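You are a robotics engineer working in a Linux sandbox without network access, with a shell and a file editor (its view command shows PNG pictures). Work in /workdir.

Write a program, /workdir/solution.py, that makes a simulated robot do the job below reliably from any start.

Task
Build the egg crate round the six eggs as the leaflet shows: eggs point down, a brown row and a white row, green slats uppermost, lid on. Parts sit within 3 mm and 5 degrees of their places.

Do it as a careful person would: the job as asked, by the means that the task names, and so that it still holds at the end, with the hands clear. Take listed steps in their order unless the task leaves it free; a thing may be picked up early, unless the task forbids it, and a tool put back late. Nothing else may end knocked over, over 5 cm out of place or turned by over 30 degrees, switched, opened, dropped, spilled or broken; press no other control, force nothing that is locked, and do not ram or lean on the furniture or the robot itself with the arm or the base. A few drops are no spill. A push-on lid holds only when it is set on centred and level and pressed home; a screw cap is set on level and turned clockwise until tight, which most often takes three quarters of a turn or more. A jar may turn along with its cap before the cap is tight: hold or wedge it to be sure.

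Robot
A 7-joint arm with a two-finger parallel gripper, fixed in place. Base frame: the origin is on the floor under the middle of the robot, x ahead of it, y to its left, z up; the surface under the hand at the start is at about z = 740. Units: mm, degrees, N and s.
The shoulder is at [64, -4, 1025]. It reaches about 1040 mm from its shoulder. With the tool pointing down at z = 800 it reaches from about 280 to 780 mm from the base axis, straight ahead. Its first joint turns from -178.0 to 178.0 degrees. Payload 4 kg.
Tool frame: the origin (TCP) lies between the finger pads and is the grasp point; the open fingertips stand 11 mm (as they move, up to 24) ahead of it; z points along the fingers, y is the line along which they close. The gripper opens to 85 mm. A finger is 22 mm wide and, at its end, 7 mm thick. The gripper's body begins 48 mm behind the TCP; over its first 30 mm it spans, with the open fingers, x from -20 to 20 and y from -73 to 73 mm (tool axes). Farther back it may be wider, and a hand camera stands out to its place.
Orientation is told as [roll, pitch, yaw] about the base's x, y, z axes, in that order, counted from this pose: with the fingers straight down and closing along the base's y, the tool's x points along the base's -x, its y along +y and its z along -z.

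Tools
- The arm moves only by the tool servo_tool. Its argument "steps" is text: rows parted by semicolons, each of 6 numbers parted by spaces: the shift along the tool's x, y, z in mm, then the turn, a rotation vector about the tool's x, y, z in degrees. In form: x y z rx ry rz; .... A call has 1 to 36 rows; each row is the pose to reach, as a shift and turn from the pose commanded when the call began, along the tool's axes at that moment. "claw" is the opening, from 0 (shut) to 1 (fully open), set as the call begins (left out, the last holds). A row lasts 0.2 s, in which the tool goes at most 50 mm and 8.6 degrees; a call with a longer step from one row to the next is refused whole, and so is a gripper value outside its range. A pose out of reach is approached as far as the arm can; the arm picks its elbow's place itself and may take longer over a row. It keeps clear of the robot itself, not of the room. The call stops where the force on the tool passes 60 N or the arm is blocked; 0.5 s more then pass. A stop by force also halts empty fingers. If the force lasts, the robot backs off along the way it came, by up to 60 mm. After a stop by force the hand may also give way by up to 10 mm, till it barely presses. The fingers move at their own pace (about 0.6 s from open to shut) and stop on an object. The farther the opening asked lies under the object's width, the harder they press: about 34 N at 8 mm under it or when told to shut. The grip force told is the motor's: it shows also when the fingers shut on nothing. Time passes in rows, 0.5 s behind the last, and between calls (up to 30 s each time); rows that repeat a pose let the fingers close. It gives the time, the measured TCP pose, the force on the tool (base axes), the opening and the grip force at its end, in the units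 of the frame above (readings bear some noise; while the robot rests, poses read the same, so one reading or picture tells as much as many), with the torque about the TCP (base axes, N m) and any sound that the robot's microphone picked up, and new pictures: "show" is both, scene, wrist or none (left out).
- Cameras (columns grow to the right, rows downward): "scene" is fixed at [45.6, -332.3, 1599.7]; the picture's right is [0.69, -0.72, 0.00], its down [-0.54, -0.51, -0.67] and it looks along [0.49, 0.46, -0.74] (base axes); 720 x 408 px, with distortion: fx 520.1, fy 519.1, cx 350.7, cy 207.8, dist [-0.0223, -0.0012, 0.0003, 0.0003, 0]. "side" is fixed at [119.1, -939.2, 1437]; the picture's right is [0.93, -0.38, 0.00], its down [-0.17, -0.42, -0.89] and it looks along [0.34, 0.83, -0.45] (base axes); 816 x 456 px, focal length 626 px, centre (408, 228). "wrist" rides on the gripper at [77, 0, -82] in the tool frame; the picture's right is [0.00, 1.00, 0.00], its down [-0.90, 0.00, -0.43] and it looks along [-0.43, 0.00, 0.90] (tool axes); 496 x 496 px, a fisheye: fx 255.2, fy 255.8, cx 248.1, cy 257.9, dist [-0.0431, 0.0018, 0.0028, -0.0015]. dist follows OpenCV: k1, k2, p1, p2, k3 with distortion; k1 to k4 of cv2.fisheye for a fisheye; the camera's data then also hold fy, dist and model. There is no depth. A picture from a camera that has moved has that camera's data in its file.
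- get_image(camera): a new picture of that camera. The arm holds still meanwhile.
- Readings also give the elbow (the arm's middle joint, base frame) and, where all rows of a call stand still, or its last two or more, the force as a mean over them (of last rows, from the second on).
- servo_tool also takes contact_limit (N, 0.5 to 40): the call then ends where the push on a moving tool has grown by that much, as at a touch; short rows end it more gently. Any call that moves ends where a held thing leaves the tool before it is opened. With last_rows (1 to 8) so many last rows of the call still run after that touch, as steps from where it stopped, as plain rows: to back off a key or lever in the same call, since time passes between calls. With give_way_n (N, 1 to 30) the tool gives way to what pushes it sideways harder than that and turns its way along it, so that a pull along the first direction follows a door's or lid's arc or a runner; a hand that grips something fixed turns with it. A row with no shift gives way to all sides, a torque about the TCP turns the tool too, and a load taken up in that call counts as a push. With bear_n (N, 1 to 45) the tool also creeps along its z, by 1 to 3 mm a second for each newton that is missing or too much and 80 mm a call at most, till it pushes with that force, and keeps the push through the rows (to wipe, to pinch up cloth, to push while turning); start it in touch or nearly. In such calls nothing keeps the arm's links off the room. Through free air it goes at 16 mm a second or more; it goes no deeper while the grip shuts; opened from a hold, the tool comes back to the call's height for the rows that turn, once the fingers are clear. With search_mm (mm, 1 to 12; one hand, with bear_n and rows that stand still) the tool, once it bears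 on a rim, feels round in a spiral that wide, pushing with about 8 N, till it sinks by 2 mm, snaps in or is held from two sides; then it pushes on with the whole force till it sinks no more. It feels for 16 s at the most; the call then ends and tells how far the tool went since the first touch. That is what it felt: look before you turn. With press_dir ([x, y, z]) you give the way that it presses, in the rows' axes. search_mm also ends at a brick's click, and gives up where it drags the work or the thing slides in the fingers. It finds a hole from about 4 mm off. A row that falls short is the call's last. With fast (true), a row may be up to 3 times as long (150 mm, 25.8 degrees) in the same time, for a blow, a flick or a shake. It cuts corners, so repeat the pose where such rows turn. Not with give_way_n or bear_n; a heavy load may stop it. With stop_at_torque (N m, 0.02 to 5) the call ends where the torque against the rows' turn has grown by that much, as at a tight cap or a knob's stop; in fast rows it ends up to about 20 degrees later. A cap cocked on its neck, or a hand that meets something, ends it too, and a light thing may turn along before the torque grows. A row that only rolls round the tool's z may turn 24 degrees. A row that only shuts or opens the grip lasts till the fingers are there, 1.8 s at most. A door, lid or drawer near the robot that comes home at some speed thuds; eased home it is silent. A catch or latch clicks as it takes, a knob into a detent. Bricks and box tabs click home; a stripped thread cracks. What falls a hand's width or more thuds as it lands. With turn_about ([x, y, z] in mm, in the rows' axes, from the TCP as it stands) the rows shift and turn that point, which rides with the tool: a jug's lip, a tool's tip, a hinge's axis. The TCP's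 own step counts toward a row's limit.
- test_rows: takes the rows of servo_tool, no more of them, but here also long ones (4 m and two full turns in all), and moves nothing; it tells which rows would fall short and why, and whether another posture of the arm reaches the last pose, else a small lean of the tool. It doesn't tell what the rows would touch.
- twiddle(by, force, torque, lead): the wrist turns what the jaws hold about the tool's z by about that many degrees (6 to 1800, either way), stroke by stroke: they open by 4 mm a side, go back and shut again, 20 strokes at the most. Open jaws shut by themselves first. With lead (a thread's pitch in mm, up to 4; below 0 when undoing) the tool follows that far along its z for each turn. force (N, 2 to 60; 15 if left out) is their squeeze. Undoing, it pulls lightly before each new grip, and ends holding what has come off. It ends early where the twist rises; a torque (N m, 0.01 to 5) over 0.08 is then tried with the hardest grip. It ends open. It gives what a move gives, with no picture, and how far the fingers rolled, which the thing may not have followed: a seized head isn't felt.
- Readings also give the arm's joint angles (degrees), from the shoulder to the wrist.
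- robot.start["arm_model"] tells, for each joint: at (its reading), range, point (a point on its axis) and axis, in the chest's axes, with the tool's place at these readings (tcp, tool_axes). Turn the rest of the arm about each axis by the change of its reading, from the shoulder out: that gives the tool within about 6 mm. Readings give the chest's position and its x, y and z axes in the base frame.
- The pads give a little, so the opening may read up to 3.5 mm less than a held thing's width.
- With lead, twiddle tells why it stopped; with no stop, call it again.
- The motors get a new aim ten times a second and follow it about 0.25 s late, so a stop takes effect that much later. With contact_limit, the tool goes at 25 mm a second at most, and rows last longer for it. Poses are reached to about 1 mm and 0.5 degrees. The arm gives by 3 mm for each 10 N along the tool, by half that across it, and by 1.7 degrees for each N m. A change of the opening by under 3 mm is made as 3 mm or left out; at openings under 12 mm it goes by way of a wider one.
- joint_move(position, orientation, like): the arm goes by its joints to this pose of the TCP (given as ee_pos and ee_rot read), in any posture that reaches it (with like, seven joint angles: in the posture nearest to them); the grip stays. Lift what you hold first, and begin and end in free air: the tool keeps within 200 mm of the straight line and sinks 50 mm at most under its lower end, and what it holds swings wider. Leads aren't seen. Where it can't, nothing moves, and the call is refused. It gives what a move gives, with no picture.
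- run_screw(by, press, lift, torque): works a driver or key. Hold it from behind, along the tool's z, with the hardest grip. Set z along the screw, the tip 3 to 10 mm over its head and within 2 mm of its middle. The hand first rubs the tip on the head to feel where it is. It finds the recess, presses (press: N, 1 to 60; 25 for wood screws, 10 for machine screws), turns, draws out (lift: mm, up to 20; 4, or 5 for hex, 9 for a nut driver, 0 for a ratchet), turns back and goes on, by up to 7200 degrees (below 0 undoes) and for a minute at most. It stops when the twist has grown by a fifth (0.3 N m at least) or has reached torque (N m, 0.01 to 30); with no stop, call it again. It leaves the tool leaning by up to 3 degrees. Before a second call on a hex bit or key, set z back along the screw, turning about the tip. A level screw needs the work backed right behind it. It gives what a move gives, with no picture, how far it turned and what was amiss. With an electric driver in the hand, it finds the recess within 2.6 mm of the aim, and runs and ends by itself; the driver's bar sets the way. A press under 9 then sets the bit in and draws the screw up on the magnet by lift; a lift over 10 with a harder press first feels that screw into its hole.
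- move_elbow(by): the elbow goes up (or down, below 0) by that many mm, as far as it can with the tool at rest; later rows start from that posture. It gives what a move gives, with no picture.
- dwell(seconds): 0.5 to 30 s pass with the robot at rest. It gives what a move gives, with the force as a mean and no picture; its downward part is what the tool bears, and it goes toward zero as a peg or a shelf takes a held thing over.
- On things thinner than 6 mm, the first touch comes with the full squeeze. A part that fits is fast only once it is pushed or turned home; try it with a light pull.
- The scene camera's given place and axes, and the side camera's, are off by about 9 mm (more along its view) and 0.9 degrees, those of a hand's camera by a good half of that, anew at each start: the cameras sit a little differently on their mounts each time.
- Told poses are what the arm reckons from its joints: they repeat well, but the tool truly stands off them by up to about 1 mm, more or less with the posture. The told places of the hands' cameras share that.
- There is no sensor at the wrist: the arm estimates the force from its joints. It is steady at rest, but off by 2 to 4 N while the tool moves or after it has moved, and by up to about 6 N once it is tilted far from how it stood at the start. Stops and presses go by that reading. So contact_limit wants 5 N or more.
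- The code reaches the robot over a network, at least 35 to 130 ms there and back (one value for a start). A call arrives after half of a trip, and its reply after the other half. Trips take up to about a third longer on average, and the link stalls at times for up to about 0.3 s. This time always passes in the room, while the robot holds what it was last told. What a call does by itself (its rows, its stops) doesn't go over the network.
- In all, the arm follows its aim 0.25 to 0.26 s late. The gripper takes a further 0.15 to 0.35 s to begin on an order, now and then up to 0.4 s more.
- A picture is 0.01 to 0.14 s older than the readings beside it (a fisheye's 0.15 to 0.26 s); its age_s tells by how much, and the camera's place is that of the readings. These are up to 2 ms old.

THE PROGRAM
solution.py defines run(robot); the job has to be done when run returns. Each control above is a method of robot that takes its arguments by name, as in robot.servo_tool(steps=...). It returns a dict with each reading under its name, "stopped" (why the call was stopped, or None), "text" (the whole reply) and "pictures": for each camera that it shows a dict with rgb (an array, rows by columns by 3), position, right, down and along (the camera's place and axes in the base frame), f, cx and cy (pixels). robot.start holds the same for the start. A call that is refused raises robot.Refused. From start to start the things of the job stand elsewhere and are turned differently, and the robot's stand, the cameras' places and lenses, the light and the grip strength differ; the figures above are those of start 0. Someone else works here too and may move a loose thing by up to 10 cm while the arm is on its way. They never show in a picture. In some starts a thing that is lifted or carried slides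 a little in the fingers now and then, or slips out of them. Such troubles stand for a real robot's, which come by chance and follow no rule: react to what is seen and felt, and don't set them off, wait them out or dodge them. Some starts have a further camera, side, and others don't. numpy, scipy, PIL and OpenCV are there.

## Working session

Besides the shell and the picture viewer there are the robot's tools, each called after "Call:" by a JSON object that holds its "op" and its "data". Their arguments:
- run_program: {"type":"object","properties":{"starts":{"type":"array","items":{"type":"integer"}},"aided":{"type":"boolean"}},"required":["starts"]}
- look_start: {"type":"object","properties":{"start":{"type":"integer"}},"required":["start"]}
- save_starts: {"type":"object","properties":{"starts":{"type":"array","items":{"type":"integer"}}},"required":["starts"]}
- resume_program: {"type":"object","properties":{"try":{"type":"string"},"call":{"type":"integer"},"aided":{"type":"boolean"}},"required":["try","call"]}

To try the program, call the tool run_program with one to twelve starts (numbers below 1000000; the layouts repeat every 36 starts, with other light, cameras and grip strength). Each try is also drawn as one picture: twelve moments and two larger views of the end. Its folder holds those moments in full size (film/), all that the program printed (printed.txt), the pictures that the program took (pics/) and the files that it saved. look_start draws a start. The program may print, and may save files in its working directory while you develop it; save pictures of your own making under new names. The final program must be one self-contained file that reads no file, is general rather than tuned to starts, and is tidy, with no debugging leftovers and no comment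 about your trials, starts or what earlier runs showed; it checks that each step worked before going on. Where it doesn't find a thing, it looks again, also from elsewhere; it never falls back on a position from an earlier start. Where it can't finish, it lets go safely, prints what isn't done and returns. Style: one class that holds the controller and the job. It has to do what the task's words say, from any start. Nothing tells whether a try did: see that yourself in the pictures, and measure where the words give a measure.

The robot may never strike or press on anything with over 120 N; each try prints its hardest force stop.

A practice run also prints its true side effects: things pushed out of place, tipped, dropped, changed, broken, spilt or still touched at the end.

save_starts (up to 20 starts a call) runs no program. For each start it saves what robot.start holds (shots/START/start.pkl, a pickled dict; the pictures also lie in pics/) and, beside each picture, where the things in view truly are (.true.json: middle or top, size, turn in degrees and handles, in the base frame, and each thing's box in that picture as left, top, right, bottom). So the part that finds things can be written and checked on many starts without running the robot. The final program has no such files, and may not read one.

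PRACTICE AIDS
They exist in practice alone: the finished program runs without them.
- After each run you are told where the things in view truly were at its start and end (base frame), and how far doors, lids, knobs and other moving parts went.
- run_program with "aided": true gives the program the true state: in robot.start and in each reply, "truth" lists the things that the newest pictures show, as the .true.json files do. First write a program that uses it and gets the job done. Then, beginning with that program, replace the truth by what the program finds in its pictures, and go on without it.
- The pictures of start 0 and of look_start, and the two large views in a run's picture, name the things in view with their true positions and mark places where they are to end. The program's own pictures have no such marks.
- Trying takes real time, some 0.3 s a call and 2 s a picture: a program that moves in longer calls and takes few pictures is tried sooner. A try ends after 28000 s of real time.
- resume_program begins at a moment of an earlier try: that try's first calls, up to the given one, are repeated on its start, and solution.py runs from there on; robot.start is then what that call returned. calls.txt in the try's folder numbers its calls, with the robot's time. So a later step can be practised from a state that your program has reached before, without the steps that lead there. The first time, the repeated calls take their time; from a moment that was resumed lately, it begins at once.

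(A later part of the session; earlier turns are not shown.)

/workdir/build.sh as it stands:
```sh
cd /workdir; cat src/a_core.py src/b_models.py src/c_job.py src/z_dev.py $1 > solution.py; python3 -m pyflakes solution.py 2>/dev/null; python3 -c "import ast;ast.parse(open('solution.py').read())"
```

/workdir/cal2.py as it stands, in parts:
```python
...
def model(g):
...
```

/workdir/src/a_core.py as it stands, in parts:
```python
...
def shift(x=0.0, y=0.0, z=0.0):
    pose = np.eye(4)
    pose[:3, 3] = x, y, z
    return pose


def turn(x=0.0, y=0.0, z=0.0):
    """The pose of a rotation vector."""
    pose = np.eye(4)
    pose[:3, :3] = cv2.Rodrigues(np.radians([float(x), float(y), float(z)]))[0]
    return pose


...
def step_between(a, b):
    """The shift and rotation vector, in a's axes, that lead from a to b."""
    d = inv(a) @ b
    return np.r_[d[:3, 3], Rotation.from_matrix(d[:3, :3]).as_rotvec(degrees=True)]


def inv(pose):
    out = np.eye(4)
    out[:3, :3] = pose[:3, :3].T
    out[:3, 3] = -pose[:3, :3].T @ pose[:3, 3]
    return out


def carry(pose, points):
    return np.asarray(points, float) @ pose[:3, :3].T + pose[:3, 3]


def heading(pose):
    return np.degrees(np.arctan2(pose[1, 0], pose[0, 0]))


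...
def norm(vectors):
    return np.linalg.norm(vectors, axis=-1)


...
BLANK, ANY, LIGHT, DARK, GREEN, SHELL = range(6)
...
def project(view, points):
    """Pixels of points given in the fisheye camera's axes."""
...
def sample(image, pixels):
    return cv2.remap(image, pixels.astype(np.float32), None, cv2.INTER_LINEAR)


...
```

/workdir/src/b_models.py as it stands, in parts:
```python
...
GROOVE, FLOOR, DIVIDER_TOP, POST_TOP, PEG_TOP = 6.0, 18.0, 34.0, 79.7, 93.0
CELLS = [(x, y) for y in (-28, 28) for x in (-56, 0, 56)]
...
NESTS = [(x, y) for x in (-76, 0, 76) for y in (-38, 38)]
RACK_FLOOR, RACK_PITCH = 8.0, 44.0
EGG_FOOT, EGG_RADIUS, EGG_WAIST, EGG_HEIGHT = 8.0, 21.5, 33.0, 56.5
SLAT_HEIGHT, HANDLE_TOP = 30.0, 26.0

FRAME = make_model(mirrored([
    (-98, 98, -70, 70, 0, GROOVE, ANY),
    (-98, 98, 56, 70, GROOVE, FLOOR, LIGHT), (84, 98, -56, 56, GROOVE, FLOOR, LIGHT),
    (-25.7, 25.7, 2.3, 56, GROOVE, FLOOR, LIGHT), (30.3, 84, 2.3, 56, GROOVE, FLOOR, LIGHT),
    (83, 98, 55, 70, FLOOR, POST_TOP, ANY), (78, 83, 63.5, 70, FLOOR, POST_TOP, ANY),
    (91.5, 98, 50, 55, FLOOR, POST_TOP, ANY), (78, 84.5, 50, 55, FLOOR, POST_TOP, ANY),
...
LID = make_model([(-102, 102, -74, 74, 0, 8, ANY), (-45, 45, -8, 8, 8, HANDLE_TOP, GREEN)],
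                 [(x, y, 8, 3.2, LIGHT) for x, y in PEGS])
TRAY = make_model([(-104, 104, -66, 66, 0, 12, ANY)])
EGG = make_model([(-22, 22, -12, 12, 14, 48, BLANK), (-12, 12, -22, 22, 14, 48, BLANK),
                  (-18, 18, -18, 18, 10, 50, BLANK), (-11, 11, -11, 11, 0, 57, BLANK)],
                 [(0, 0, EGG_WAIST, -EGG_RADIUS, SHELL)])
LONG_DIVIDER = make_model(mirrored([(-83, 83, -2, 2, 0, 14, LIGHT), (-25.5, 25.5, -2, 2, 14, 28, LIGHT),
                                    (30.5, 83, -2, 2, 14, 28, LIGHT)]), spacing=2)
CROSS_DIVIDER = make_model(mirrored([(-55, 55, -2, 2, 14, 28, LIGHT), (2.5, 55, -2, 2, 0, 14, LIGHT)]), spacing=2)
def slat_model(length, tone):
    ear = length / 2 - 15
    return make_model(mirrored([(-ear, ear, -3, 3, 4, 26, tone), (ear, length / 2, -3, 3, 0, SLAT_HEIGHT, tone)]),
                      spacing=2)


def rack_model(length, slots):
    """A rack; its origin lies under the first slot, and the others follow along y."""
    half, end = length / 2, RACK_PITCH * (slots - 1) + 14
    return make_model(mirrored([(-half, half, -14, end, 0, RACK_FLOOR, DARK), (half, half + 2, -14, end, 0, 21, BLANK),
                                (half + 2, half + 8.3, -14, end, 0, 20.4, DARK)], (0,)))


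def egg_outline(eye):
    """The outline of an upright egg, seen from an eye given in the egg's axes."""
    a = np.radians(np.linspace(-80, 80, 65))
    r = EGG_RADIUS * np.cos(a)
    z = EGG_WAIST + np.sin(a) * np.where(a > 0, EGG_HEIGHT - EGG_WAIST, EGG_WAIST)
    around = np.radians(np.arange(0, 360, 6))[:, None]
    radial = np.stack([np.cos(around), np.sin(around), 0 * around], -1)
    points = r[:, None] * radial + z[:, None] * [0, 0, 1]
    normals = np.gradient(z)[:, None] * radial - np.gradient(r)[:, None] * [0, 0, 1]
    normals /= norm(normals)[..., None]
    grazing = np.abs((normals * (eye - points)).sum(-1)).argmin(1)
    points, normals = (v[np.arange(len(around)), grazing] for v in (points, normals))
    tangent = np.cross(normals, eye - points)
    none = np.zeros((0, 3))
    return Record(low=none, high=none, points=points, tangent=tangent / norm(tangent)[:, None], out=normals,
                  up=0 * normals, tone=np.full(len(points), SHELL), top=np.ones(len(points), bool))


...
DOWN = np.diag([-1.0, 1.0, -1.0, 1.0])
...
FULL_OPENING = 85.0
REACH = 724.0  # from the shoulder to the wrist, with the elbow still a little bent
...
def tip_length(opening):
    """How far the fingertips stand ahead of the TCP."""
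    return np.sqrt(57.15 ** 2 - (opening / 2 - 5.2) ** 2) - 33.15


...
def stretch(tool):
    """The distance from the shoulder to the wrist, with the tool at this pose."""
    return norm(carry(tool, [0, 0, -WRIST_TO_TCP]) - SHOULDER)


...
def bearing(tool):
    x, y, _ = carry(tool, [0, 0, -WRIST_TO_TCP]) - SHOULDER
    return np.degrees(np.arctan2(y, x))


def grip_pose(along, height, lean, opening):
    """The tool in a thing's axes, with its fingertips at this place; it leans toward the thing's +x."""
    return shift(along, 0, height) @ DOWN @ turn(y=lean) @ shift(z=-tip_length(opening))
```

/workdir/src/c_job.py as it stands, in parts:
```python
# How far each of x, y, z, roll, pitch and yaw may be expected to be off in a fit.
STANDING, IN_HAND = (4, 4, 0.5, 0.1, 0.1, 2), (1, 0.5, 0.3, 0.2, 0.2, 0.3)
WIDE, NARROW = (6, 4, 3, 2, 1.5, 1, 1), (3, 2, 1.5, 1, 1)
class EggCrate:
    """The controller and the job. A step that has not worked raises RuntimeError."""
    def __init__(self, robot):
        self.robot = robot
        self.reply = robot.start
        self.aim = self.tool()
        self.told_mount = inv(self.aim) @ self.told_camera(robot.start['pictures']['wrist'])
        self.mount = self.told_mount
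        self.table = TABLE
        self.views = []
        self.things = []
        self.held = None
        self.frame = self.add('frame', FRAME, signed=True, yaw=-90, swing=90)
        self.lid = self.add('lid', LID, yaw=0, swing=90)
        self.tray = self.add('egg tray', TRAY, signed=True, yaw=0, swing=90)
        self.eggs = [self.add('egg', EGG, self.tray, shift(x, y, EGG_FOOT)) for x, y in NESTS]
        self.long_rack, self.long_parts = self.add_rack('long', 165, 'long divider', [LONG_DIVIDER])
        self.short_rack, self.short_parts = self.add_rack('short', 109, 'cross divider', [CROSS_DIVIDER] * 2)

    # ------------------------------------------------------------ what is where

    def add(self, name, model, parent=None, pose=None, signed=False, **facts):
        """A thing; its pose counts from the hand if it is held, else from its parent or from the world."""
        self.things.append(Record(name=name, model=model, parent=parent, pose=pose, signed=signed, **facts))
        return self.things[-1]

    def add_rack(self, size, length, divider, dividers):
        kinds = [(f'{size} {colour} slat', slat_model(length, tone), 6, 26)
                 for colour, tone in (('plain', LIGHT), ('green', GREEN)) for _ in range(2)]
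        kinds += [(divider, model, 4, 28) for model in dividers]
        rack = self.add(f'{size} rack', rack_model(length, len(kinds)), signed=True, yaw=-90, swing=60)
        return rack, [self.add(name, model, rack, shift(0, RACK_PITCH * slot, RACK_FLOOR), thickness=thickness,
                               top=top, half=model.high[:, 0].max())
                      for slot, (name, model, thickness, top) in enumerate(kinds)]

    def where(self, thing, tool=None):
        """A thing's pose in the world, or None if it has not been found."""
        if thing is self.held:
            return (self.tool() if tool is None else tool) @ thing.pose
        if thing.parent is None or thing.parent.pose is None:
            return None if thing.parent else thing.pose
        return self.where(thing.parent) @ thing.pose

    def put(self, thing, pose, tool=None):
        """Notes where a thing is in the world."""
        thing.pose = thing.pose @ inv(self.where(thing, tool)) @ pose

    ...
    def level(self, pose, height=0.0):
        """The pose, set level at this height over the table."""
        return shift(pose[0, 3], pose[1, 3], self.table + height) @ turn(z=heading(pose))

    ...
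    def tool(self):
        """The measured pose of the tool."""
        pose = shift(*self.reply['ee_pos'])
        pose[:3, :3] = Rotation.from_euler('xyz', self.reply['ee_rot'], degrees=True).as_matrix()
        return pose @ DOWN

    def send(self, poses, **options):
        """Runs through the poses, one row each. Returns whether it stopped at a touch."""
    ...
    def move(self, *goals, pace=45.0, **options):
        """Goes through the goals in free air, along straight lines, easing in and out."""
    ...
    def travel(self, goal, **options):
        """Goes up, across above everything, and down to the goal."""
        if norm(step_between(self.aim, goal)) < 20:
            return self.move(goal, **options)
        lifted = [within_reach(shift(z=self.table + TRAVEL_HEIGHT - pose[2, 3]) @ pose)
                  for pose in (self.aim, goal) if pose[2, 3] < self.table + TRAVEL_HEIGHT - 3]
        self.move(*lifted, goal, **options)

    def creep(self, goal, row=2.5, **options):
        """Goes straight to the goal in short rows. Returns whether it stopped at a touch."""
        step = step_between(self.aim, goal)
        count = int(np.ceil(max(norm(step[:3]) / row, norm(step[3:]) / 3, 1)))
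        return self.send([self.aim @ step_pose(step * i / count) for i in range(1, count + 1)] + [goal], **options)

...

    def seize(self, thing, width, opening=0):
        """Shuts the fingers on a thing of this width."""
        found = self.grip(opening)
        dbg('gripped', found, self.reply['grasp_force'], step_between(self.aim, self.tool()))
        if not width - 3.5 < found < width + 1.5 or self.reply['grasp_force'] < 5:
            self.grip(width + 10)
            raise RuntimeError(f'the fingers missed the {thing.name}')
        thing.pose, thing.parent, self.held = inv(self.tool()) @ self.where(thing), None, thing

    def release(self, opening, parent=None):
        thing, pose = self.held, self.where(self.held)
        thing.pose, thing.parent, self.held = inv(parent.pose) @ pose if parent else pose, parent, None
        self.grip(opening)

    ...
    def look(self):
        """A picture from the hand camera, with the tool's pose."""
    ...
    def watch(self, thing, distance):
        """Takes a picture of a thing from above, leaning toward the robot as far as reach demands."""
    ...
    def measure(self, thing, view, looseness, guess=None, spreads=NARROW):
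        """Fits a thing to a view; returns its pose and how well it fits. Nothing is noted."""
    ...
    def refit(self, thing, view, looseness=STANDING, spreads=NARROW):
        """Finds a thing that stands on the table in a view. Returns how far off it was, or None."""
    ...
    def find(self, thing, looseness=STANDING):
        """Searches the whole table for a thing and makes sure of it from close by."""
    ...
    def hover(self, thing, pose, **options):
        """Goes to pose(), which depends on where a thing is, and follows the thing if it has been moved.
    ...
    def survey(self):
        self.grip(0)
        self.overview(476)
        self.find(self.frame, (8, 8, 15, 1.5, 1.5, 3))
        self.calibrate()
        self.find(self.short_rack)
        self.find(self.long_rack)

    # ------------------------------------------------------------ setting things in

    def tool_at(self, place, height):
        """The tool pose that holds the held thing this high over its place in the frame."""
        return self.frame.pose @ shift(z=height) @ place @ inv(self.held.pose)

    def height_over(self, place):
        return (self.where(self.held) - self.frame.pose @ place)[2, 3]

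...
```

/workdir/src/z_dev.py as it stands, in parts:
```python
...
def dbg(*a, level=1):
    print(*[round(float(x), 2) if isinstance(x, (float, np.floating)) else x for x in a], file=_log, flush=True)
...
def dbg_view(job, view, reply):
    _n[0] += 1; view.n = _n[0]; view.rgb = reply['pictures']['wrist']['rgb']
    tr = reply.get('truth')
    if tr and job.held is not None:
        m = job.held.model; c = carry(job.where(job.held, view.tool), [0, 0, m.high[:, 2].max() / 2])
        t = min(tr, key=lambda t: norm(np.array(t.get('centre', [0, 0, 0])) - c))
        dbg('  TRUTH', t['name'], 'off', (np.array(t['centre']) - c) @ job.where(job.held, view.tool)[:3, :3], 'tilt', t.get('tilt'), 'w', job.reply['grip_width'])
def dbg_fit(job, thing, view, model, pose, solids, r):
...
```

View /workdir/v/m.png

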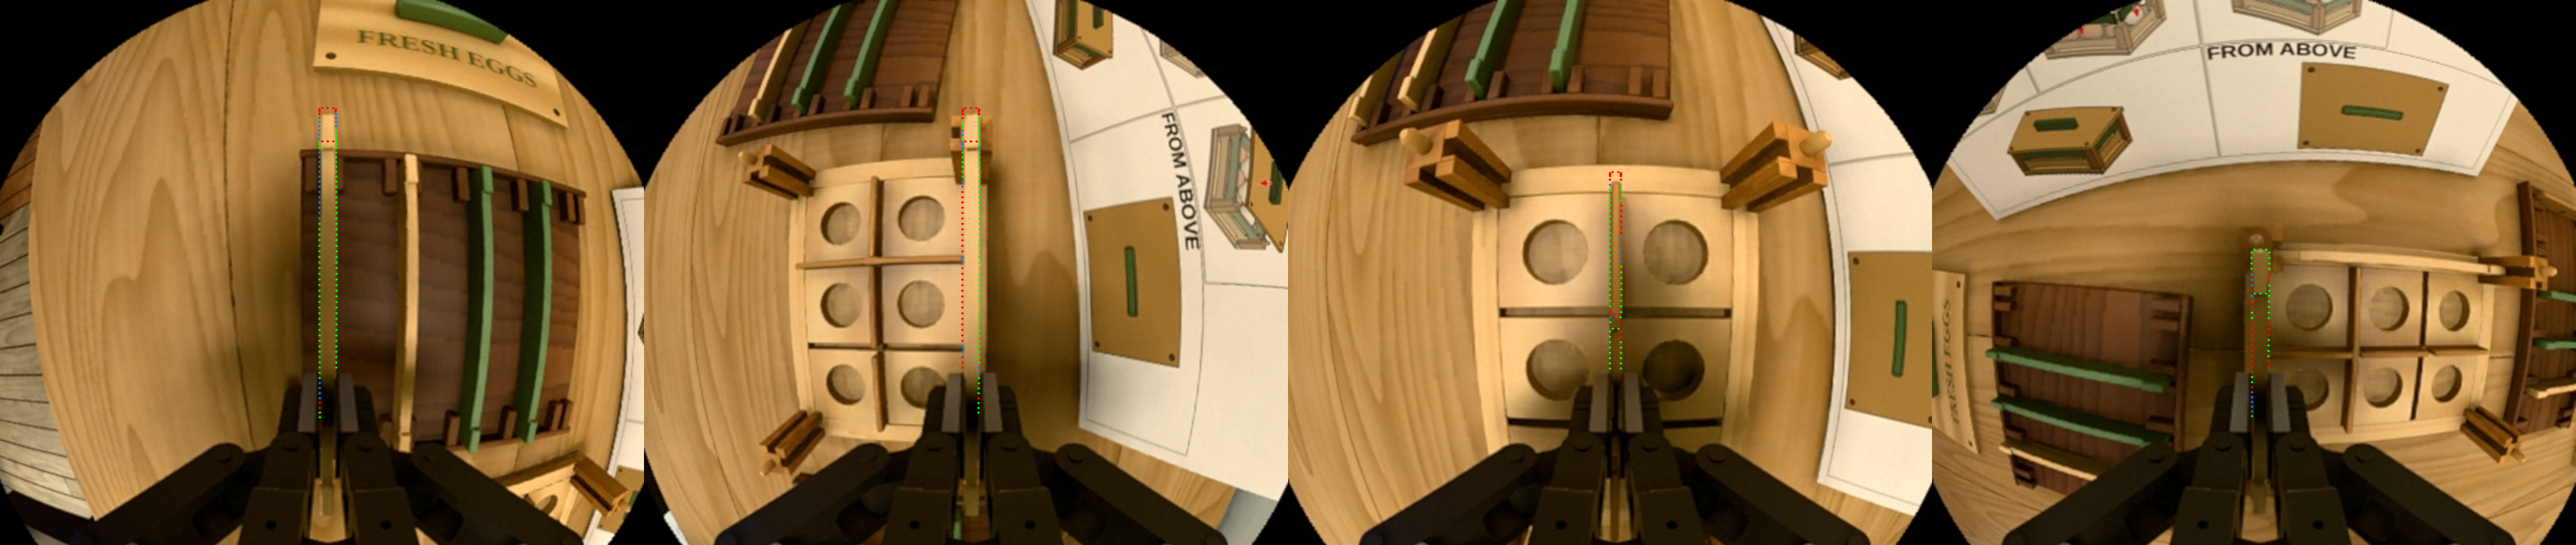

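```bash
cd /workdir; cp -r src src_bak1; python3 - <<'E'
s=open('src/c_job.py').read()
head=s[:s.index("    # ------------------------------------------------------------ setting things in")]
old=head[head.index("        self.frame = self.add('frame'"):head.index("    # ------------------------------------------------------------ what is where")]
new='''        self.frame = self.add('frame', FRAME, signed=True, yaw=-90, swing=90)
        self.lid = self.add('lid', LID, yaw=-135, swing=90, width=16, place=shift(z=POST_TOP))
        self.tray = self.add('egg tray', TRAY, signed=True, yaw=0, swing=90)
        self.eggs = [self.add('egg', EGG, self.tray, shift(x, y, EGG_FOOT), width=2 * EGG_RADIUS) for x, y in NESTS]
        self.long_rack, long_parts = self.add_rack('long', 165, [shift(y=60), shift(y=-60)])
        self.short_rack, short_parts = self.add_rack('short', 109, [shift(x) @ ACROSS for x in (-88, 88)])
        self.dividers = [self.add('long divider', LONG_DIVIDER, self.long_rack, rack_slot(4), width=4, top=28, rim=FLOOR,
                                  place=shift(z=GROOVE), along=0, steepest=25, gap=0)]
        self.dividers += [self.add('cross divider', CROSS_DIVIDER, self.short_rack, rack_slot(slot), width=4, top=28,
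                                   rim=GROOVE + 14, place=shift(x, 0, GROOVE) @ ACROSS, along=22, steepest=15, gap=0)
                          for slot, x in ((4, -28), (5, 28))]
        self.slats = long_parts[:2] + short_parts[:2] + long_parts[2:] + short_parts[2:]

'''
head=head.replace(old,new)
old=head[head.index("    def add_rack("):head.index("    def where(")]
new='''    def add_rack(self, size, length, sides):
        """A rack and its four slats. Plain ones are let go with a gap under them, so that the fingers miss the eggs."""
        long = size == 'long'
        rack = self.add(f'{size} rack', rack_model(length, 5 if long else 6), signed=True, yaw=-90, swing=60)
        layers = ('plain', LIGHT, FLOOR, 23 if long else 9), ('green', GREEN, FLOOR + SLAT_HEIGHT, 0)
        return rack, [self.add(f'{size} {colour} slat', slat_model(length, tone), rack, rack_slot(slot), width=6, top=26,
                               rim=POST_TOP, place=shift(z=height) @ side, along=0, steepest=40 if long else 15, gap=gap)
                      for slot, ((colour, tone, height, gap), side) in enumerate(product(layers, sides))]

'''
head=head.replace(old,new)
head=head.replace("STANDING, IN_HAND = (4, 4, 0.5, 0.1, 0.1, 2), (1, 0.5, 0.3, 0.2, 0.2, 0.3)","STANDING, IN_HAND = (4, 4, 0.5, 0.1, 0.1, 2), (1, 0.5, 0.3, 0.2, 0.2, 0.3)")
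old=head[head.index("    def seize("):head.index("    def release(")]
new='''    def seize(self, thing, width, opening=0):
        """Shuts the fingers on a thing of this width."""
        found = self.grip(opening)
        dbg('gripped', thing.name, found, self.reply['grasp_force'], step_between(self.aim, self.tool()))
        if not width - 3.5 < found < width + 1.5 or self.reply['grasp_force'] < 5:
            self.grip(width + 10)
            raise RuntimeError(f'the fingers missed the {thing.name}')
        thing.pose, thing.parent, self.held = inv(self.tool()) @ self.where(thing), None, thing

'''
head=head.replace(old,new)
head=head.replace('''        self.find(self.short_rack)
        self.find(self.long_rack)
''','''        for thing in (self.tray, self.short_rack, self.long_rack, self.lid):
            self.find(thing)
''')
rest='''    def sort_eggs(self):
        """Gives the three brownest eggs the near row and the others the far one."""
        for distance in (260, 320, 220):
            view = self.watch(self.tray, distance)
            if self.refit(self.tray, view) is None:
                self.find(self.tray)
                continue
            spots = [(x, y, EGG_WAIST + 10) for x in (-6, 0, 6) for y in (-6, 0, 6)]
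            camera = inv(view.tool @ self.mount)
            colours = [np.median(sample(view.image, project(view, carry(camera @ self.where(egg), [spots])))[0], 0)
                       for egg in self.eggs]
            blue = np.array([colour[2] / colour[0] for colour in colours])
            order = np.argsort(blue)
            dbg('eggs', blue)
            if np.diff(blue[order]).argmax() == 2:
                self.eggs = [self.eggs[i] for i in order]
                for egg, cell, colour in zip(self.eggs, CELLS, ['brown'] * 3 + ['white'] * 3):
                    egg.name, egg.place = f'{colour} egg', shift(*cell, EGG_FOOT)
                return
        raise RuntimeError('brown and white eggs cannot be told apart')

    def draw_frame_near(self):
        """Slides the frame toward the robot by a post, if the arm would not reach over its far side."""
        far = self.frame.pose @ shift(0, 60, 100) @ grip_pose(0, 15, 15, 6)
        if stretch(far) > REACH - 5:
            grip = shift(88, -60) @ grip_pose(0, POST_TOP - 14, 0, 20)
            self.hover(self.frame, lambda: shift(z=45) @ self.frame.pose @ grip, claw=34 / FULL_OPENING)
            self.creep(self.frame.pose @ grip, contact_limit=10)
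            self.seize(self.frame, 20)
            self.move(shift(*turn(z=bearing(far))[:3, 0] * (REACH - 15 - stretch(far))) @ self.aim, pace=6)
            self.release(34)
            self.frame.pose = self.level(self.frame.pose)
            self.move(shift(z=45) @ self.aim)

    # ------------------------------------------------------------ setting things in

    def tool_at(self, place, height):
        """The tool pose that holds the held thing this high over its place in the frame."""
        return self.frame.pose @ shift(z=height) @ place @ inv(self.held.pose)

    def height_over(self, place):
        return (self.where(self.held) - self.frame.pose @ place)[2, 3]

    def wiggle(self, centre, radius):
        """Slides the held thing round a spiral and back to its middle, so that it finds its way in."""
        angles = np.radians(36 * np.arange(1, 26))
        radii = radius * np.minimum(0.4 + angles / (3 * np.pi), 1)
        self.send([shift(r * np.cos(a), r * np.sin(a)) @ centre for r, a in zip(radii, angles)] + [centre] * 2)

    def work_in(self, place, rim):
        """Lowers the held thing past a rim in short steps, wiggling it wherever it bears on something."""
        height, end, radii = rim + 1.5, rim - 7, [1.0, 1.6, 2.4, 3.2]
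        self.move(self.tool_at(place, height))
        while True:
            goal = max(height - 4, end)
            self.creep(self.tool_at(place, goal))
            height = self.height_over(place)
            dbg('work', round(goal, 1), 'at', step_between(self.frame.pose @ shift(z=goal) @ place, self.where(self.held)), 'F', self.reply['ft_force'], self.reply['torque'])
            if height - goal > 1.2:
                if not radii:
                    raise RuntimeError(f'the {self.held.name} does not go in')
                self.wiggle(self.tool_at(place, height - 2), radii.pop(0))
                height = self.height_over(place)
                dbg('wiggled', height)
            elif goal == end:
                return

    def lower(self, place, height, slack=4):
        """Lowers the held thing to this height over its place, or till it stands."""
        self.creep(self.tool_at(place, height), contact_limit=12)
        dbg('down', step_between(self.frame.pose @ place, self.where(self.held)), self.reply['ft_force'])
        if self.height_over(place) > max(height, 0) + slack:
            raise RuntimeError(f'the {self.held.name} does not go down')

    def sight(self, place, height):
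        """Holds the thing over its place and measures both in one picture."""
        view = self.hover(self.frame, lambda: self.tool_at(place, height))
        found = self.measure(self.held, view, IN_HAND)
        self.put(self.held, found.pose, view.tool)

    def leave(self, opening):
        """Lets go of the thing at its place, backs off, and checks in a picture that it sits there."""
        thing = self.held
        self.release(opening, self.frame)
        self.move(shift(z=45) @ self.aim, pace=15)
        thing.pose = thing.place
        view = self.look()
        self.refit(self.frame, view)
        found = self.measure(thing, view, (1, 1, 3, 0.3, 1.5, 0.5), spreads=WIDE)
        dbg('LEFT', thing.name, found.change, found.share, found.count)

    def centre_in_hand(self, thing):
        """The shut fingers have drawn the thing into their middle plane."""
        thing.pose[1, 3] = 0
        lean = np.degrees(np.arctan2(thing.pose[2, 0], -thing.pose[0, 0]))
        thing.pose[:3, :3] = inv(DOWN @ turn(y=-lean))[:3, :3]

    def set_down(self, opening):
        """Stands the held thing on the freest spot of the table and opens the fingers round it."""
        others = np.concatenate([carry(t.pose, t.model.points) for t in self.things if t.signed])
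        spots = [shift(x, y, self.table) @ turn(z=-90) for x in (360, 420) for y in range(-100, 500, 40)]
        spot = max(spots, key=lambda s: norm((others - s[:3, 3])[:, :2] * [1, 0.7]).min())
        self.travel(shift(z=20) @ spot @ inv(self.held.pose))
        self.creep(shift(z=-4) @ spot @ inv(self.held.pose), contact_limit=12)
        thing = self.held
        dbg('set down', step_between(spot, self.where(thing)), self.reply['ft_force'])
        self.release(opening)
        thing.pose = self.level(thing.pose)

    # ------------------------------------------------------------ dividers and slats

    def pick_pose(self, part, lean, roll, along):
        """The tool pose for gripping a part that stands, tipped sideways by roll."""
        return self.where(part) @ shift(z=4) @ turn(x=roll) @ shift(z=-4) @ grip_pose(along, part.top - 11, lean, part.width)

    def choose_grip(self, part):
        """The mildest lean, roll and place along the part with which the arm reaches it."""
        rolls = (0, 4, 8) if part.parent else (0,)
        grips = [(lean, roll, part.along) for roll in rolls for lean in range(15, part.steepest + 1, 5)]
        grips += [(lean, roll, part.model.high[:, 0].max() - 35) for roll in rolls for lean in range(15, 56, 5)]
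        for grip in grips:
            if stretch(shift(z=40) @ self.pick_pose(part, *grip)) < REACH:
                return grip
        raise RuntimeError(f'the {part.name} is out of reach')

    def take(self, part):
        """Takes a part out of its rack. If that takes a slanting grip, it is stood on the table and gripped anew."""
        lean, roll, along = grip = self.choose_grip(part)
        dbg('GRIP', part.name, grip)
        view = self.hover(part.parent, lambda: shift(z=40) @ self.pick_pose(part, *grip), claw=18 / FULL_OPENING)
        found = self.measure(part, view, (0.5, 0.7, 0.1, 0.1, 0.1, 0.4))
        if found.share < 0.4:
            raise RuntimeError(f'the {part.name} is not in its rack')
        self.put(part, found.pose)
        pick = self.pick_pose(part, *grip)
        self.put(part, pick @ inv(grip_pose(along, part.top - 11, lean, part.width)))
        self.pinch(part, pick)
        if along != part.along:
            self.regrip(part)

    def pinch(self, part, pick):
        up = self.where(part)[:3, 2]
        self.move(shift(*15 * up) @ pick)
        self.creep(pick, contact_limit=10)
        self.seize(part, part.width)
        self.centre_in_hand(part)
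        self.move(shift(*14 * up) @ pick, shift(*14 * up) @ shift(z=31) @ pick, pace=15)
        self.measure(part, self.look(), IN_HAND)

    def regrip(self, part):
        self.set_down(14)
        for _ in range(2):
            self.move(shift(z=15) @ self.pick_pose(part, 15, 0, part.along))
            found = self.measure(part, self.look(), (4, 1, 0.1, 0.1, 0.1, 0.5), spreads=WIDE)
            part.pose = self.level(found.pose)
        self.pinch(part, self.pick_pose(part, 15, 0, part.along))

    def set_in(self, part):
        if part is not self.held:
            self.take(part)
        place = part.place
        rim = part.rim - place[2, 3]
        self.sight(place, 100 - place[2, 3])
        self.sight(place, rim + 6)
        self.work_in(place, rim)
        self.lower(place, part.gap or -2)
        self.leave(12)

    # ------------------------------------------------------------ eggs

    def egg_grip(self, egg):
        """The grip, and the egg's pose at its place, for fingers that close along a diagonal of the cell.

        The hand leans no more than reach demands, and never toward a post.
        """
        x, y = egg.place[:2, 3]
        places = [shift(x, y, EGG_FOOT) @ turn(z=facing) for facing in (-135, -45, 45, 135)]
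        places = [p for p in places if x == 0 or (p[0, 0] * x < 0 and p[1, 0] * y < 0)]
        for lean in range(0, 31, 6):
            slant = np.sin(np.radians(lean))
            grip = shift(z=EGG_WAIST) @ DOWN @ turn(y=lean) @ shift(z=6 - 11 * slant - tip_length(egg.width))
            place = min(places, key=lambda p: stretch(self.frame.pose @ p @ grip))
            if max(stretch(shift(z=65) @ self.facing_robot(egg) @ grip),
                   stretch(shift(z=95) @ self.frame.pose @ place @ grip)) < REACH - 3:
                dbg('GRIP', egg.name, lean, heading(place))
                return grip, place
        raise RuntimeError(f'the {egg.name} is out of reach')

    def facing_robot(self, egg):
        pose = shift(*self.where(egg)[:3, 3])
        return pose @ turn(z=bearing(pose) + 180)

    def take_egg(self, egg):
        grip, egg.place = self.egg_grip(egg)
        view = self.hover(self.tray, lambda: shift(z=45) @ self.facing_robot(egg) @ grip, claw=58 / FULL_OPENING)
        found = self.measure(egg, view, (2, 2, 0.2, 0.01, 0.01, 0.01))
        if found.share < 0.35:
            raise RuntimeError(f'the {egg.name} is not in its nest')
        self.put(egg, found.pose)
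        self.put(egg, self.facing_robot(egg))
        pick = self.where(egg) @ grip
        self.move(shift(z=20) @ pick)
        self.creep(pick, contact_limit=10)
        self.seize(egg, egg.width, egg.width - 3)
        egg.pose[:3, 3] -= carry(egg.pose, [0, 0, EGG_WAIST]) * [0, 1, 0]
        self.move(shift(z=65) @ pick, pace=15)
        self.measure(egg, self.look(), IN_HAND)

    def set_egg(self, egg):
        if egg is not self.held:
            self.take_egg(egg)
        self.sight(egg.place, 95)
        self.sight(egg.place, 35)
        self.move(self.tool_at(egg.place, 12))
        self.lower(egg.place, 0, slack=8)
        self.leave(egg.width + 7)

    # ------------------------------------------------------------ the lid

    def lid_grip(self, lean, skew, along):
        return shift(along) @ turn(z=skew) @ grip_pose(0, 10 + 11 * np.sin(np.radians(lean)), lean, self.lid.width)

    def take_lid(self):
        """Takes the lid by its handle; the fingers may come askew, and turn the lid as they shut."""
        lid = self.lid
        grips = sorted(product(range(15, 61, 5), range(-45, 46, 5), (0, 10, 20)), key=lambda g: g[0] + abs(g[1]) + g[2])
        lean, skew, along = next((g for g in grips if stretch(shift(z=50) @ lid.pose @ self.lid_grip(*g)) < REACH - 3), (0, 0, 0))
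        dbg('GRIP lid', lean, skew, along)
        if not lean:
            raise RuntimeError('the lid is out of reach')
        grip = self.lid_grip(lean, skew, along)
        self.hover(lid, lambda: shift(z=50) @ lid.pose @ grip, claw=60 / FULL_OPENING)
        pick = lid.pose @ grip
        self.move(shift(z=22) @ pick)
        self.creep(pick, contact_limit=10)
        lid.pose = pick @ inv(self.lid_grip(lean, 0, along))
        self.seize(lid, lid.width)
        self.centre_in_hand(lid)
        self.move(shift(z=50) @ pick, pace=15)
        view = self.look()
        self.put(lid, self.measure(lid, view, (5, 0.5, 0.3, 0.3, 0.3, 0.5), spreads=WIDE).pose, view.tool)

    def set_lid(self, lid):
        if lid is not self.held:
            self.take_lid()
        self.sight(lid.place @ shift(x=130), 45)
        self.move(self.tool_at(lid.place, 30))
        self.sight_dummy = self.measure(lid, self.look(), IN_HAND)
        self.work_in(lid.place, PEG_TOP - POST_TOP)
        self.lower(lid.place, -2, slack=8)
        self.leave(lid.width + 14)
        top = self.frame.pose @ lid.place @ grip_pose(0, HANDLE_TOP, 10, 0)
        self.move(shift(z=25) @ top, claw=0)
        self.creep(shift(z=-20) @ top, contact_limit=25)
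        dbg('pressed', step_between(top, self.tool()), self.reply['ft_force'])
        self.move(shift(z=60) @ top)
        self.measure(lid, self.watch(self.frame, 330), (1, 1, 3, 1, 1, 0.5), spreads=WIDE)

    # ------------------------------------------------------------ the job

    def build(self):
        self.survey()
        self.sort_eggs()
        steps = [(self.set_in, self.dividers), (self.set_egg, self.eggs), (self.set_in, self.slats),
                 (self.set_lid, [self.lid])]
        for step, things in steps:
            for thing in things:
                dbg('=====', thing.name, self.reply['time_s'])
                self.draw_frame_near()
                step(thing)


def run(robot):
    job = EggCrate(robot)
    try:
        job.build()
    except RuntimeError as trouble:
        print(f'Not done: {trouble}.')
        dbg('FAILED', trouble); dbg_after(job)
'''
open('src/c_job.py','w').write(head+rest)
b=open('src/b_models.py').read()
b=b.replace('''def egg_outline(eye):''','''def rack_slot(number):
    return shift(0, RACK_PITCH * number, RACK_FLOOR)


def egg_outline(eye):''').replace("SLAT_HEIGHT, HANDLE_TOP = 30.0, 26.0\n","SLAT_HEIGHT, HANDLE_TOP = 30.0, 26.0\nACROSS = turn(z=-90)\n")
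open('src/b_models.py','w').write(b)
z=open('src/z_dev.py').read()
z=z.replace('''        dbg('  TRUTH', t['name'], 'off', (np.array(t['centre']) - c) @ job.where(job.held, view.tool)[:3, :3], 'tilt', t.get('tilt'), 'w', job.reply['grip_width'])''',
'''        dbg('  TRUTH', t['name'], 'off', (np.array(t['centre']) - c) @ job.where(job.held, view.tool)[:3, :3], 'tilt', t.get('tilt'), 'w', job.reply['grip_width'], 't', job.reply['time_s'])''')
z+='''def dbg_after(job):
    for cam in ('wrist', 'scene'):
        r = job.robot.get_image(camera=cam)
        for t in r.get('truth') or []: dbg('   after', t['name'], t['centre'], t.get('yaw'), t.get('tilt'))
'''
open('src/z_dev.py','w').write(z)
E
sh build.sh
```

```text
(no output)
```

Call:
{"op": "run_program", "data": {"starts": [4], "aided": true}}

```text
start 4: the program ran to its end; ended at 383 s after 219 calls; force stops 0; side effects: none; picture: runs/011_start4/film.png
truly, at the start (base frame, mm): egg crate frame middle [639.0, 242.0, 786.0], turned -90.0 degrees; long slat middle [486.0, 478.0, 763.0], turned -94.0 degrees; short slat middle [562.0, 24.0, 763.0], turned -88.0 degrees; long slat middle [530.0, 475.0, 763.0], turned -94.0 degrees; short slat middle [606.0, 25.0, 763.0], turned -88.0 degrees; long slat middle [573.0, 471.0, 763.0], turned -94.0 degrees; short slat middle [650.0, 26.0, 763.0], turned -88.0 degrees; long slat middle [617.0, 468.0, 763.0], turned -94.0 degrees; short slat middle [694.0, 27.0, 763.0], turned -88.0 degrees; long divider middle [661.0, 465.0, 762.0], turned -94.0 degrees; cross divider middle [738.0, 29.0, 762.0], turned -88.0 degrees; cross divider middle [782.0, 30.0, 762.0], turned -88.0 degrees; brown egg middle [508.0, -141.0, 776.0], turned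 -74.0 degrees; brown egg middle [581.0, -120.0, 776.0], turned -74.0 degrees; brown egg middle [654.0, -99.0, 776.0], turned -74.0 degrees; white egg middle [529.0, -214.0, 776.0], turned -74.0 degrees
truly, at the end (base frame, mm): egg crate frame middle [640.0, 243.0, 786.0], turned -90.0 degrees; long slat middle [700.0, 242.0, 773.0], turned -90.0 degrees; short slat middle [562.0, 23.0, 763.0], turned -88.0 degrees; long slat middle [532.0, 472.0, 763.0], turned -94.0 degrees; short slat middle [606.0, 25.0, 763.0], turned -88.0 degrees; long slat middle [575.0, 471.0, 763.0], turned -94.0 degrees; short slat middle [650.0, 26.0, 763.0], turned -88.0 degrees; long slat middle [619.0, 468.0, 763.0], turned -94.0 degrees; short slat middle [694.0, 27.0, 763.0], turned -88.0 degrees; long divider middle [640.0, 243.0, 760.0], turned -90.0 degrees; cross divider middle [640.0, 271.0, 760.0], turned 180.0 degrees; cross divider middle [640.0, 215.0, 760.0], turned 179.0 degrees; brown egg middle [612.0, 187.0, 775.0], turned 168.0 degrees; brown egg middle [612.0, 243.0, 775.0], turned -105.0 degrees; brown egg middle [612.0, 299.0, 775.0], turned 75.0 degrees; white egg middle [668.0, 299.0, 775.0], turned -15.0 degrees
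Not done: the arm stopped in row 6: the held thing left the tool; the commanded pose is now the measured one.
```

```bash
cd /workdir; grep -vE '^move|^sweep' runs/011_start4/dbg.txt | cut -c1-170 | awk '/===== brown/{n++} n<2 || n>3' | grep -v 'fit.*frame' | tail -150
```

```text
calib [-0.26  1.76 -4.1   0.57 -0.67  0.    2.02 -4.42 -0.65 -0.47] rms [0.21 0.26 0.17 0.17 0.17 0.26]
  fit 8 view 11 egg tray [-1.17  3.13 -0.17  0.    0.   -0.99] share 0.79/59
  fit 9 view 12 short rack [ 4.47  1.93 -0.18 -0.03 -0.01  0.12] share 0.86/921
  fit 10 view 13 long rack [-1.73  1.75 -0.02 -0.05  0.   -1.22] share 0.78/1353
  fit 11 view 14 lid [ 1.73 -0.06 -0.74  0.02 -0.01 -1.18] share 0.88/245
  fit 12 view 15 egg tray [-0.34  0.36 -0.16  0.    0.    0.04] share 0.80/60
eggs [0.8  0.6  0.8  0.35 0.8  0.35]
  fit 13 view 16 egg tray [ 1.09 -0.91 -0.09  0.   -0.    0.25] share 0.68/67
eggs [0.81 0.58 0.85 0.36 0.85 0.35]
===== long divider 86.0
GRIP long divider (15, 0, 0)
  fit 14 view 17 long rack [-0.36 -0.13  0.13  0.03 -0.01  0.07] share 0.89/1082
  fit 15 view 17 long divider [-0.15  0.24 -0.   -0.   -0.    0.07] share 0.89/130
gripped long divider 4.0 32.9 [-0.48  0.26 -0.35 -0.2   0.02 -0.24]
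  TRUTH long divider off [-0.35  0.13  0.43] tilt 1 w 4.0 t 99.1
  fit 16 view 18 long divider [ 0.26  0.21 -0.    0.01 -0.01 -0.15] share 0.72/86
  TRUTH long divider off [0.05 0.15 0.51] tilt 0 w 4.0 t 102.2
  fit 18 view 19 long divider [ 0.18  0.12  0.   -0.   -0.   -0.08] share 0.80/78
  TRUTH long divider off [ 0.32 -0.2   1.02] tilt 0 w 4.0 t 104.1
  fit 20 view 20 long divider [-0.03 -0.11 -0.01 -0.01 -0.01 -0.02] share 0.73/78
work 9.5 at [-0.25  0.67  1.94  0.09 -0.01 -0.13] F [0.0, 1.1, 1.7] [-0.07, 0.08, 0.05]
wiggled 11.27
work 7.3 at [-0.66  0.48  4.   -0.01  0.29 -0.  ] F [-1.3, -1.3, 6.1] [0.45, -0.07, 0.05]
wiggled 8.84
work 5.0 at [ 0.16  0.4  -0.56 -0.01 -0.01 -0.1 ] F [-0.4, 2.0, 0.3] [0.07, 0.01, 0.03]
down [-0.32  0.8  -0.15 -0.01  0.09 -0.1 ] [-0.9, 0.2, 1.6]
  fit 22 view 21 long divider [ 0.27 -0.01 -0.73 -0.01  0.17  0.6 ] share 0.82/139
LEFT long divider [ 0.27 -0.01 -0.73 -0.01  0.17  0.6 ] 0.82 139
===== cross divider 124.8
GRIP cross divider (15, 0, 22)
  fit 23 view 22 short rack [-0.6  -0.05  0.14  0.06 -0.01  0.04] share 0.80/1079
  fit 24 view 22 cross divider [-0.01  0.24 -0.   -0.   -0.   -0.02] share 0.81/109
gripped cross divider 4.0 32.8 [ 0.31  0.15 -0.05  0.   -0.01 -0.03]
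  TRUTH cross divider off [ 0.12 -0.42  0.98] tilt 0 w 4.0 t 135.5
  fit 25 view 23 cross divider [ 0.    0.08  0.    0.   -0.   -0.08] share 0.56/68
  TRUTH cross divider off [0.65 0.19 0.85] tilt 0 w 4.0 t 141.0
  fit 27 view 24 cross divider [ 0.47  0.13 -0.01  0.   -0.01 -0.08] share 0.80/69
  TRUTH cross divider off [-0.19 -0.08  0.34] tilt 0 w 4.0 t 143.0
  fit 29 view 25 cross divider [ 0.2  -0.06  0.   -0.   -0.   -0.05] share 0.60/66
work 11.5 at [-0.14 -0.01 -0.46  0.1   0.19  0.04] F [-1.8, 1.1, -0.2] [-0.02, -0.24, -0.08]
work 7.0 at [-0.54 -0.77  3.14 -0.09  0.49 -0.11] F [-4.3, 1.4, 3.5] [-0.16, -0.62, -0.14]
wiggled 8.15
work 7.0 at [-0.16  0.16 -0.15  0.   -0.21 -0.04] F [-3.2, 1.6, -0.7] [0.1, -0.29, 0.09]
down [-0.43 -0.1  -0.4  -0.19 -0.11  0.01] [-1.5, 2.4, 4.3]
  fit 31 view 26 cross divider [-0.19 -0.11  0.34  0.   -0.11  0.71] share 0.71/105
LEFT cross divider [-0.19 -0.11  0.34  0.   -0.11  0.71] 0.71 105
===== cross divider 158.2
GRIP cross divider (15, 4, 22)
  fit 32 view 27 short rack [0.23 0.14 0.14 0.04 0.   0.02] share 0.81/936
  fit 33 view 27 cross divider [ 0.03  0.3  -0.   -0.   -0.    0.14] share 0.84/107
gripped cross divider 4.0 33.2 [-0.25  0.14  0.35  0.05  0.11 -0.22]
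  TRUTH cross divider off [-0.04  0.08  0.34] tilt 4 w 4.0 t 171.3
  fit 34 view 28 cross divider [-0.1   0.19  0.01  0.01  0.    0.03] share 0.62/77
  TRUTH cross divider off [ 0.15 -0.05  0.16] tilt 0 w 4.0 t 176.8
  fit 36 view 29 cross divider [ 0.04  0.11  0.01  0.    0.   -0.09] share 0.85/68
  TRUTH cross divider off [-0.5  -0.21  0.96] tilt 0 w 4.0 t 178.8
  fit 38 view 30 cross divider [ 0.19 -0.06  0.   -0.   -0.   -0.05] share 0.50/68
work 11.5 at [ 0.23 -0.15 -0.53  0.   -0.05  0.19] F [-2.5, 0.5, 0.9] [0.14, -0.19, -0.03]
work 7.0 at [ 0.13  0.15  0.07  0.   -0.05  0.19] F [-0.8, 0.5, -0.7] [0.11, -0.02, 0.04]
down [ 0.09  0.25  0.02  0.   -0.15  0.19] [-2.4, 1.4, 3.5]
  fit 40 view 31 cross divider [-0.14 -0.47  0.82  0.02 -0.11 -0.  ] share 0.71/111
LEFT cross divider [-0.14 -0.47  0.82  0.02 -0.11 -0.  ] 0.71 111
===== brown egg 186.7
GRIP brown egg 0 45.0
  fit 41 view 32 egg tray [-0.64  0.01  0.04  0.   -0.    0.06] share 0.41/95
  fit 42 view 32 egg tray [-0.5   0.27  0.14 -0.   -0.01  0.08] share 0.46/95
  fit 43 view 32 brown egg [ 1.33  0.53 -0.01 -0.    0.    0.  ] share 0.94/60
gripped brown egg 42.9 11.7 [-0.28 -0.43 -0.4  -0.24 -0.    0.03]
  TRUTH brown egg off [-0.55 -0.17 -0.28] tilt 0 w 42.9 t 198.4
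  fit 44 view 33 brown egg [ 0.43  0.07  0.02  0.   -0.01 -0.  ] share 0.88/33
  TRUTH brown egg off [-0.17  0.03 -0.59] tilt 0 w 42.9 t 205.7
  fit 46 view 34 brown egg [-0.25  0.01 -0.01  0.    0.    0.  ] share 0.87/33
  TRUTH brown egg off [-0.12  0.37 -0.58] tilt 0 w 42.9 t 207.5
  fit 48 view 35 brown egg [-0.01  0.1   0.01  0.   -0.   -0.  ] share 0.69/33
down [ 0.33 -0.14 -0.05 -0.09  0.2  -0.22] [-3.0, 2.4, -1.8]
  fit 50 view 36 brown egg [ 0.03  0.14  0.43 -0.   -0.17 -0.  ] share 0.89/53
LEFT brown egg [ 0.03  0.14  0.43 -0.   -0.17 -0.  ] 0.89 53
```

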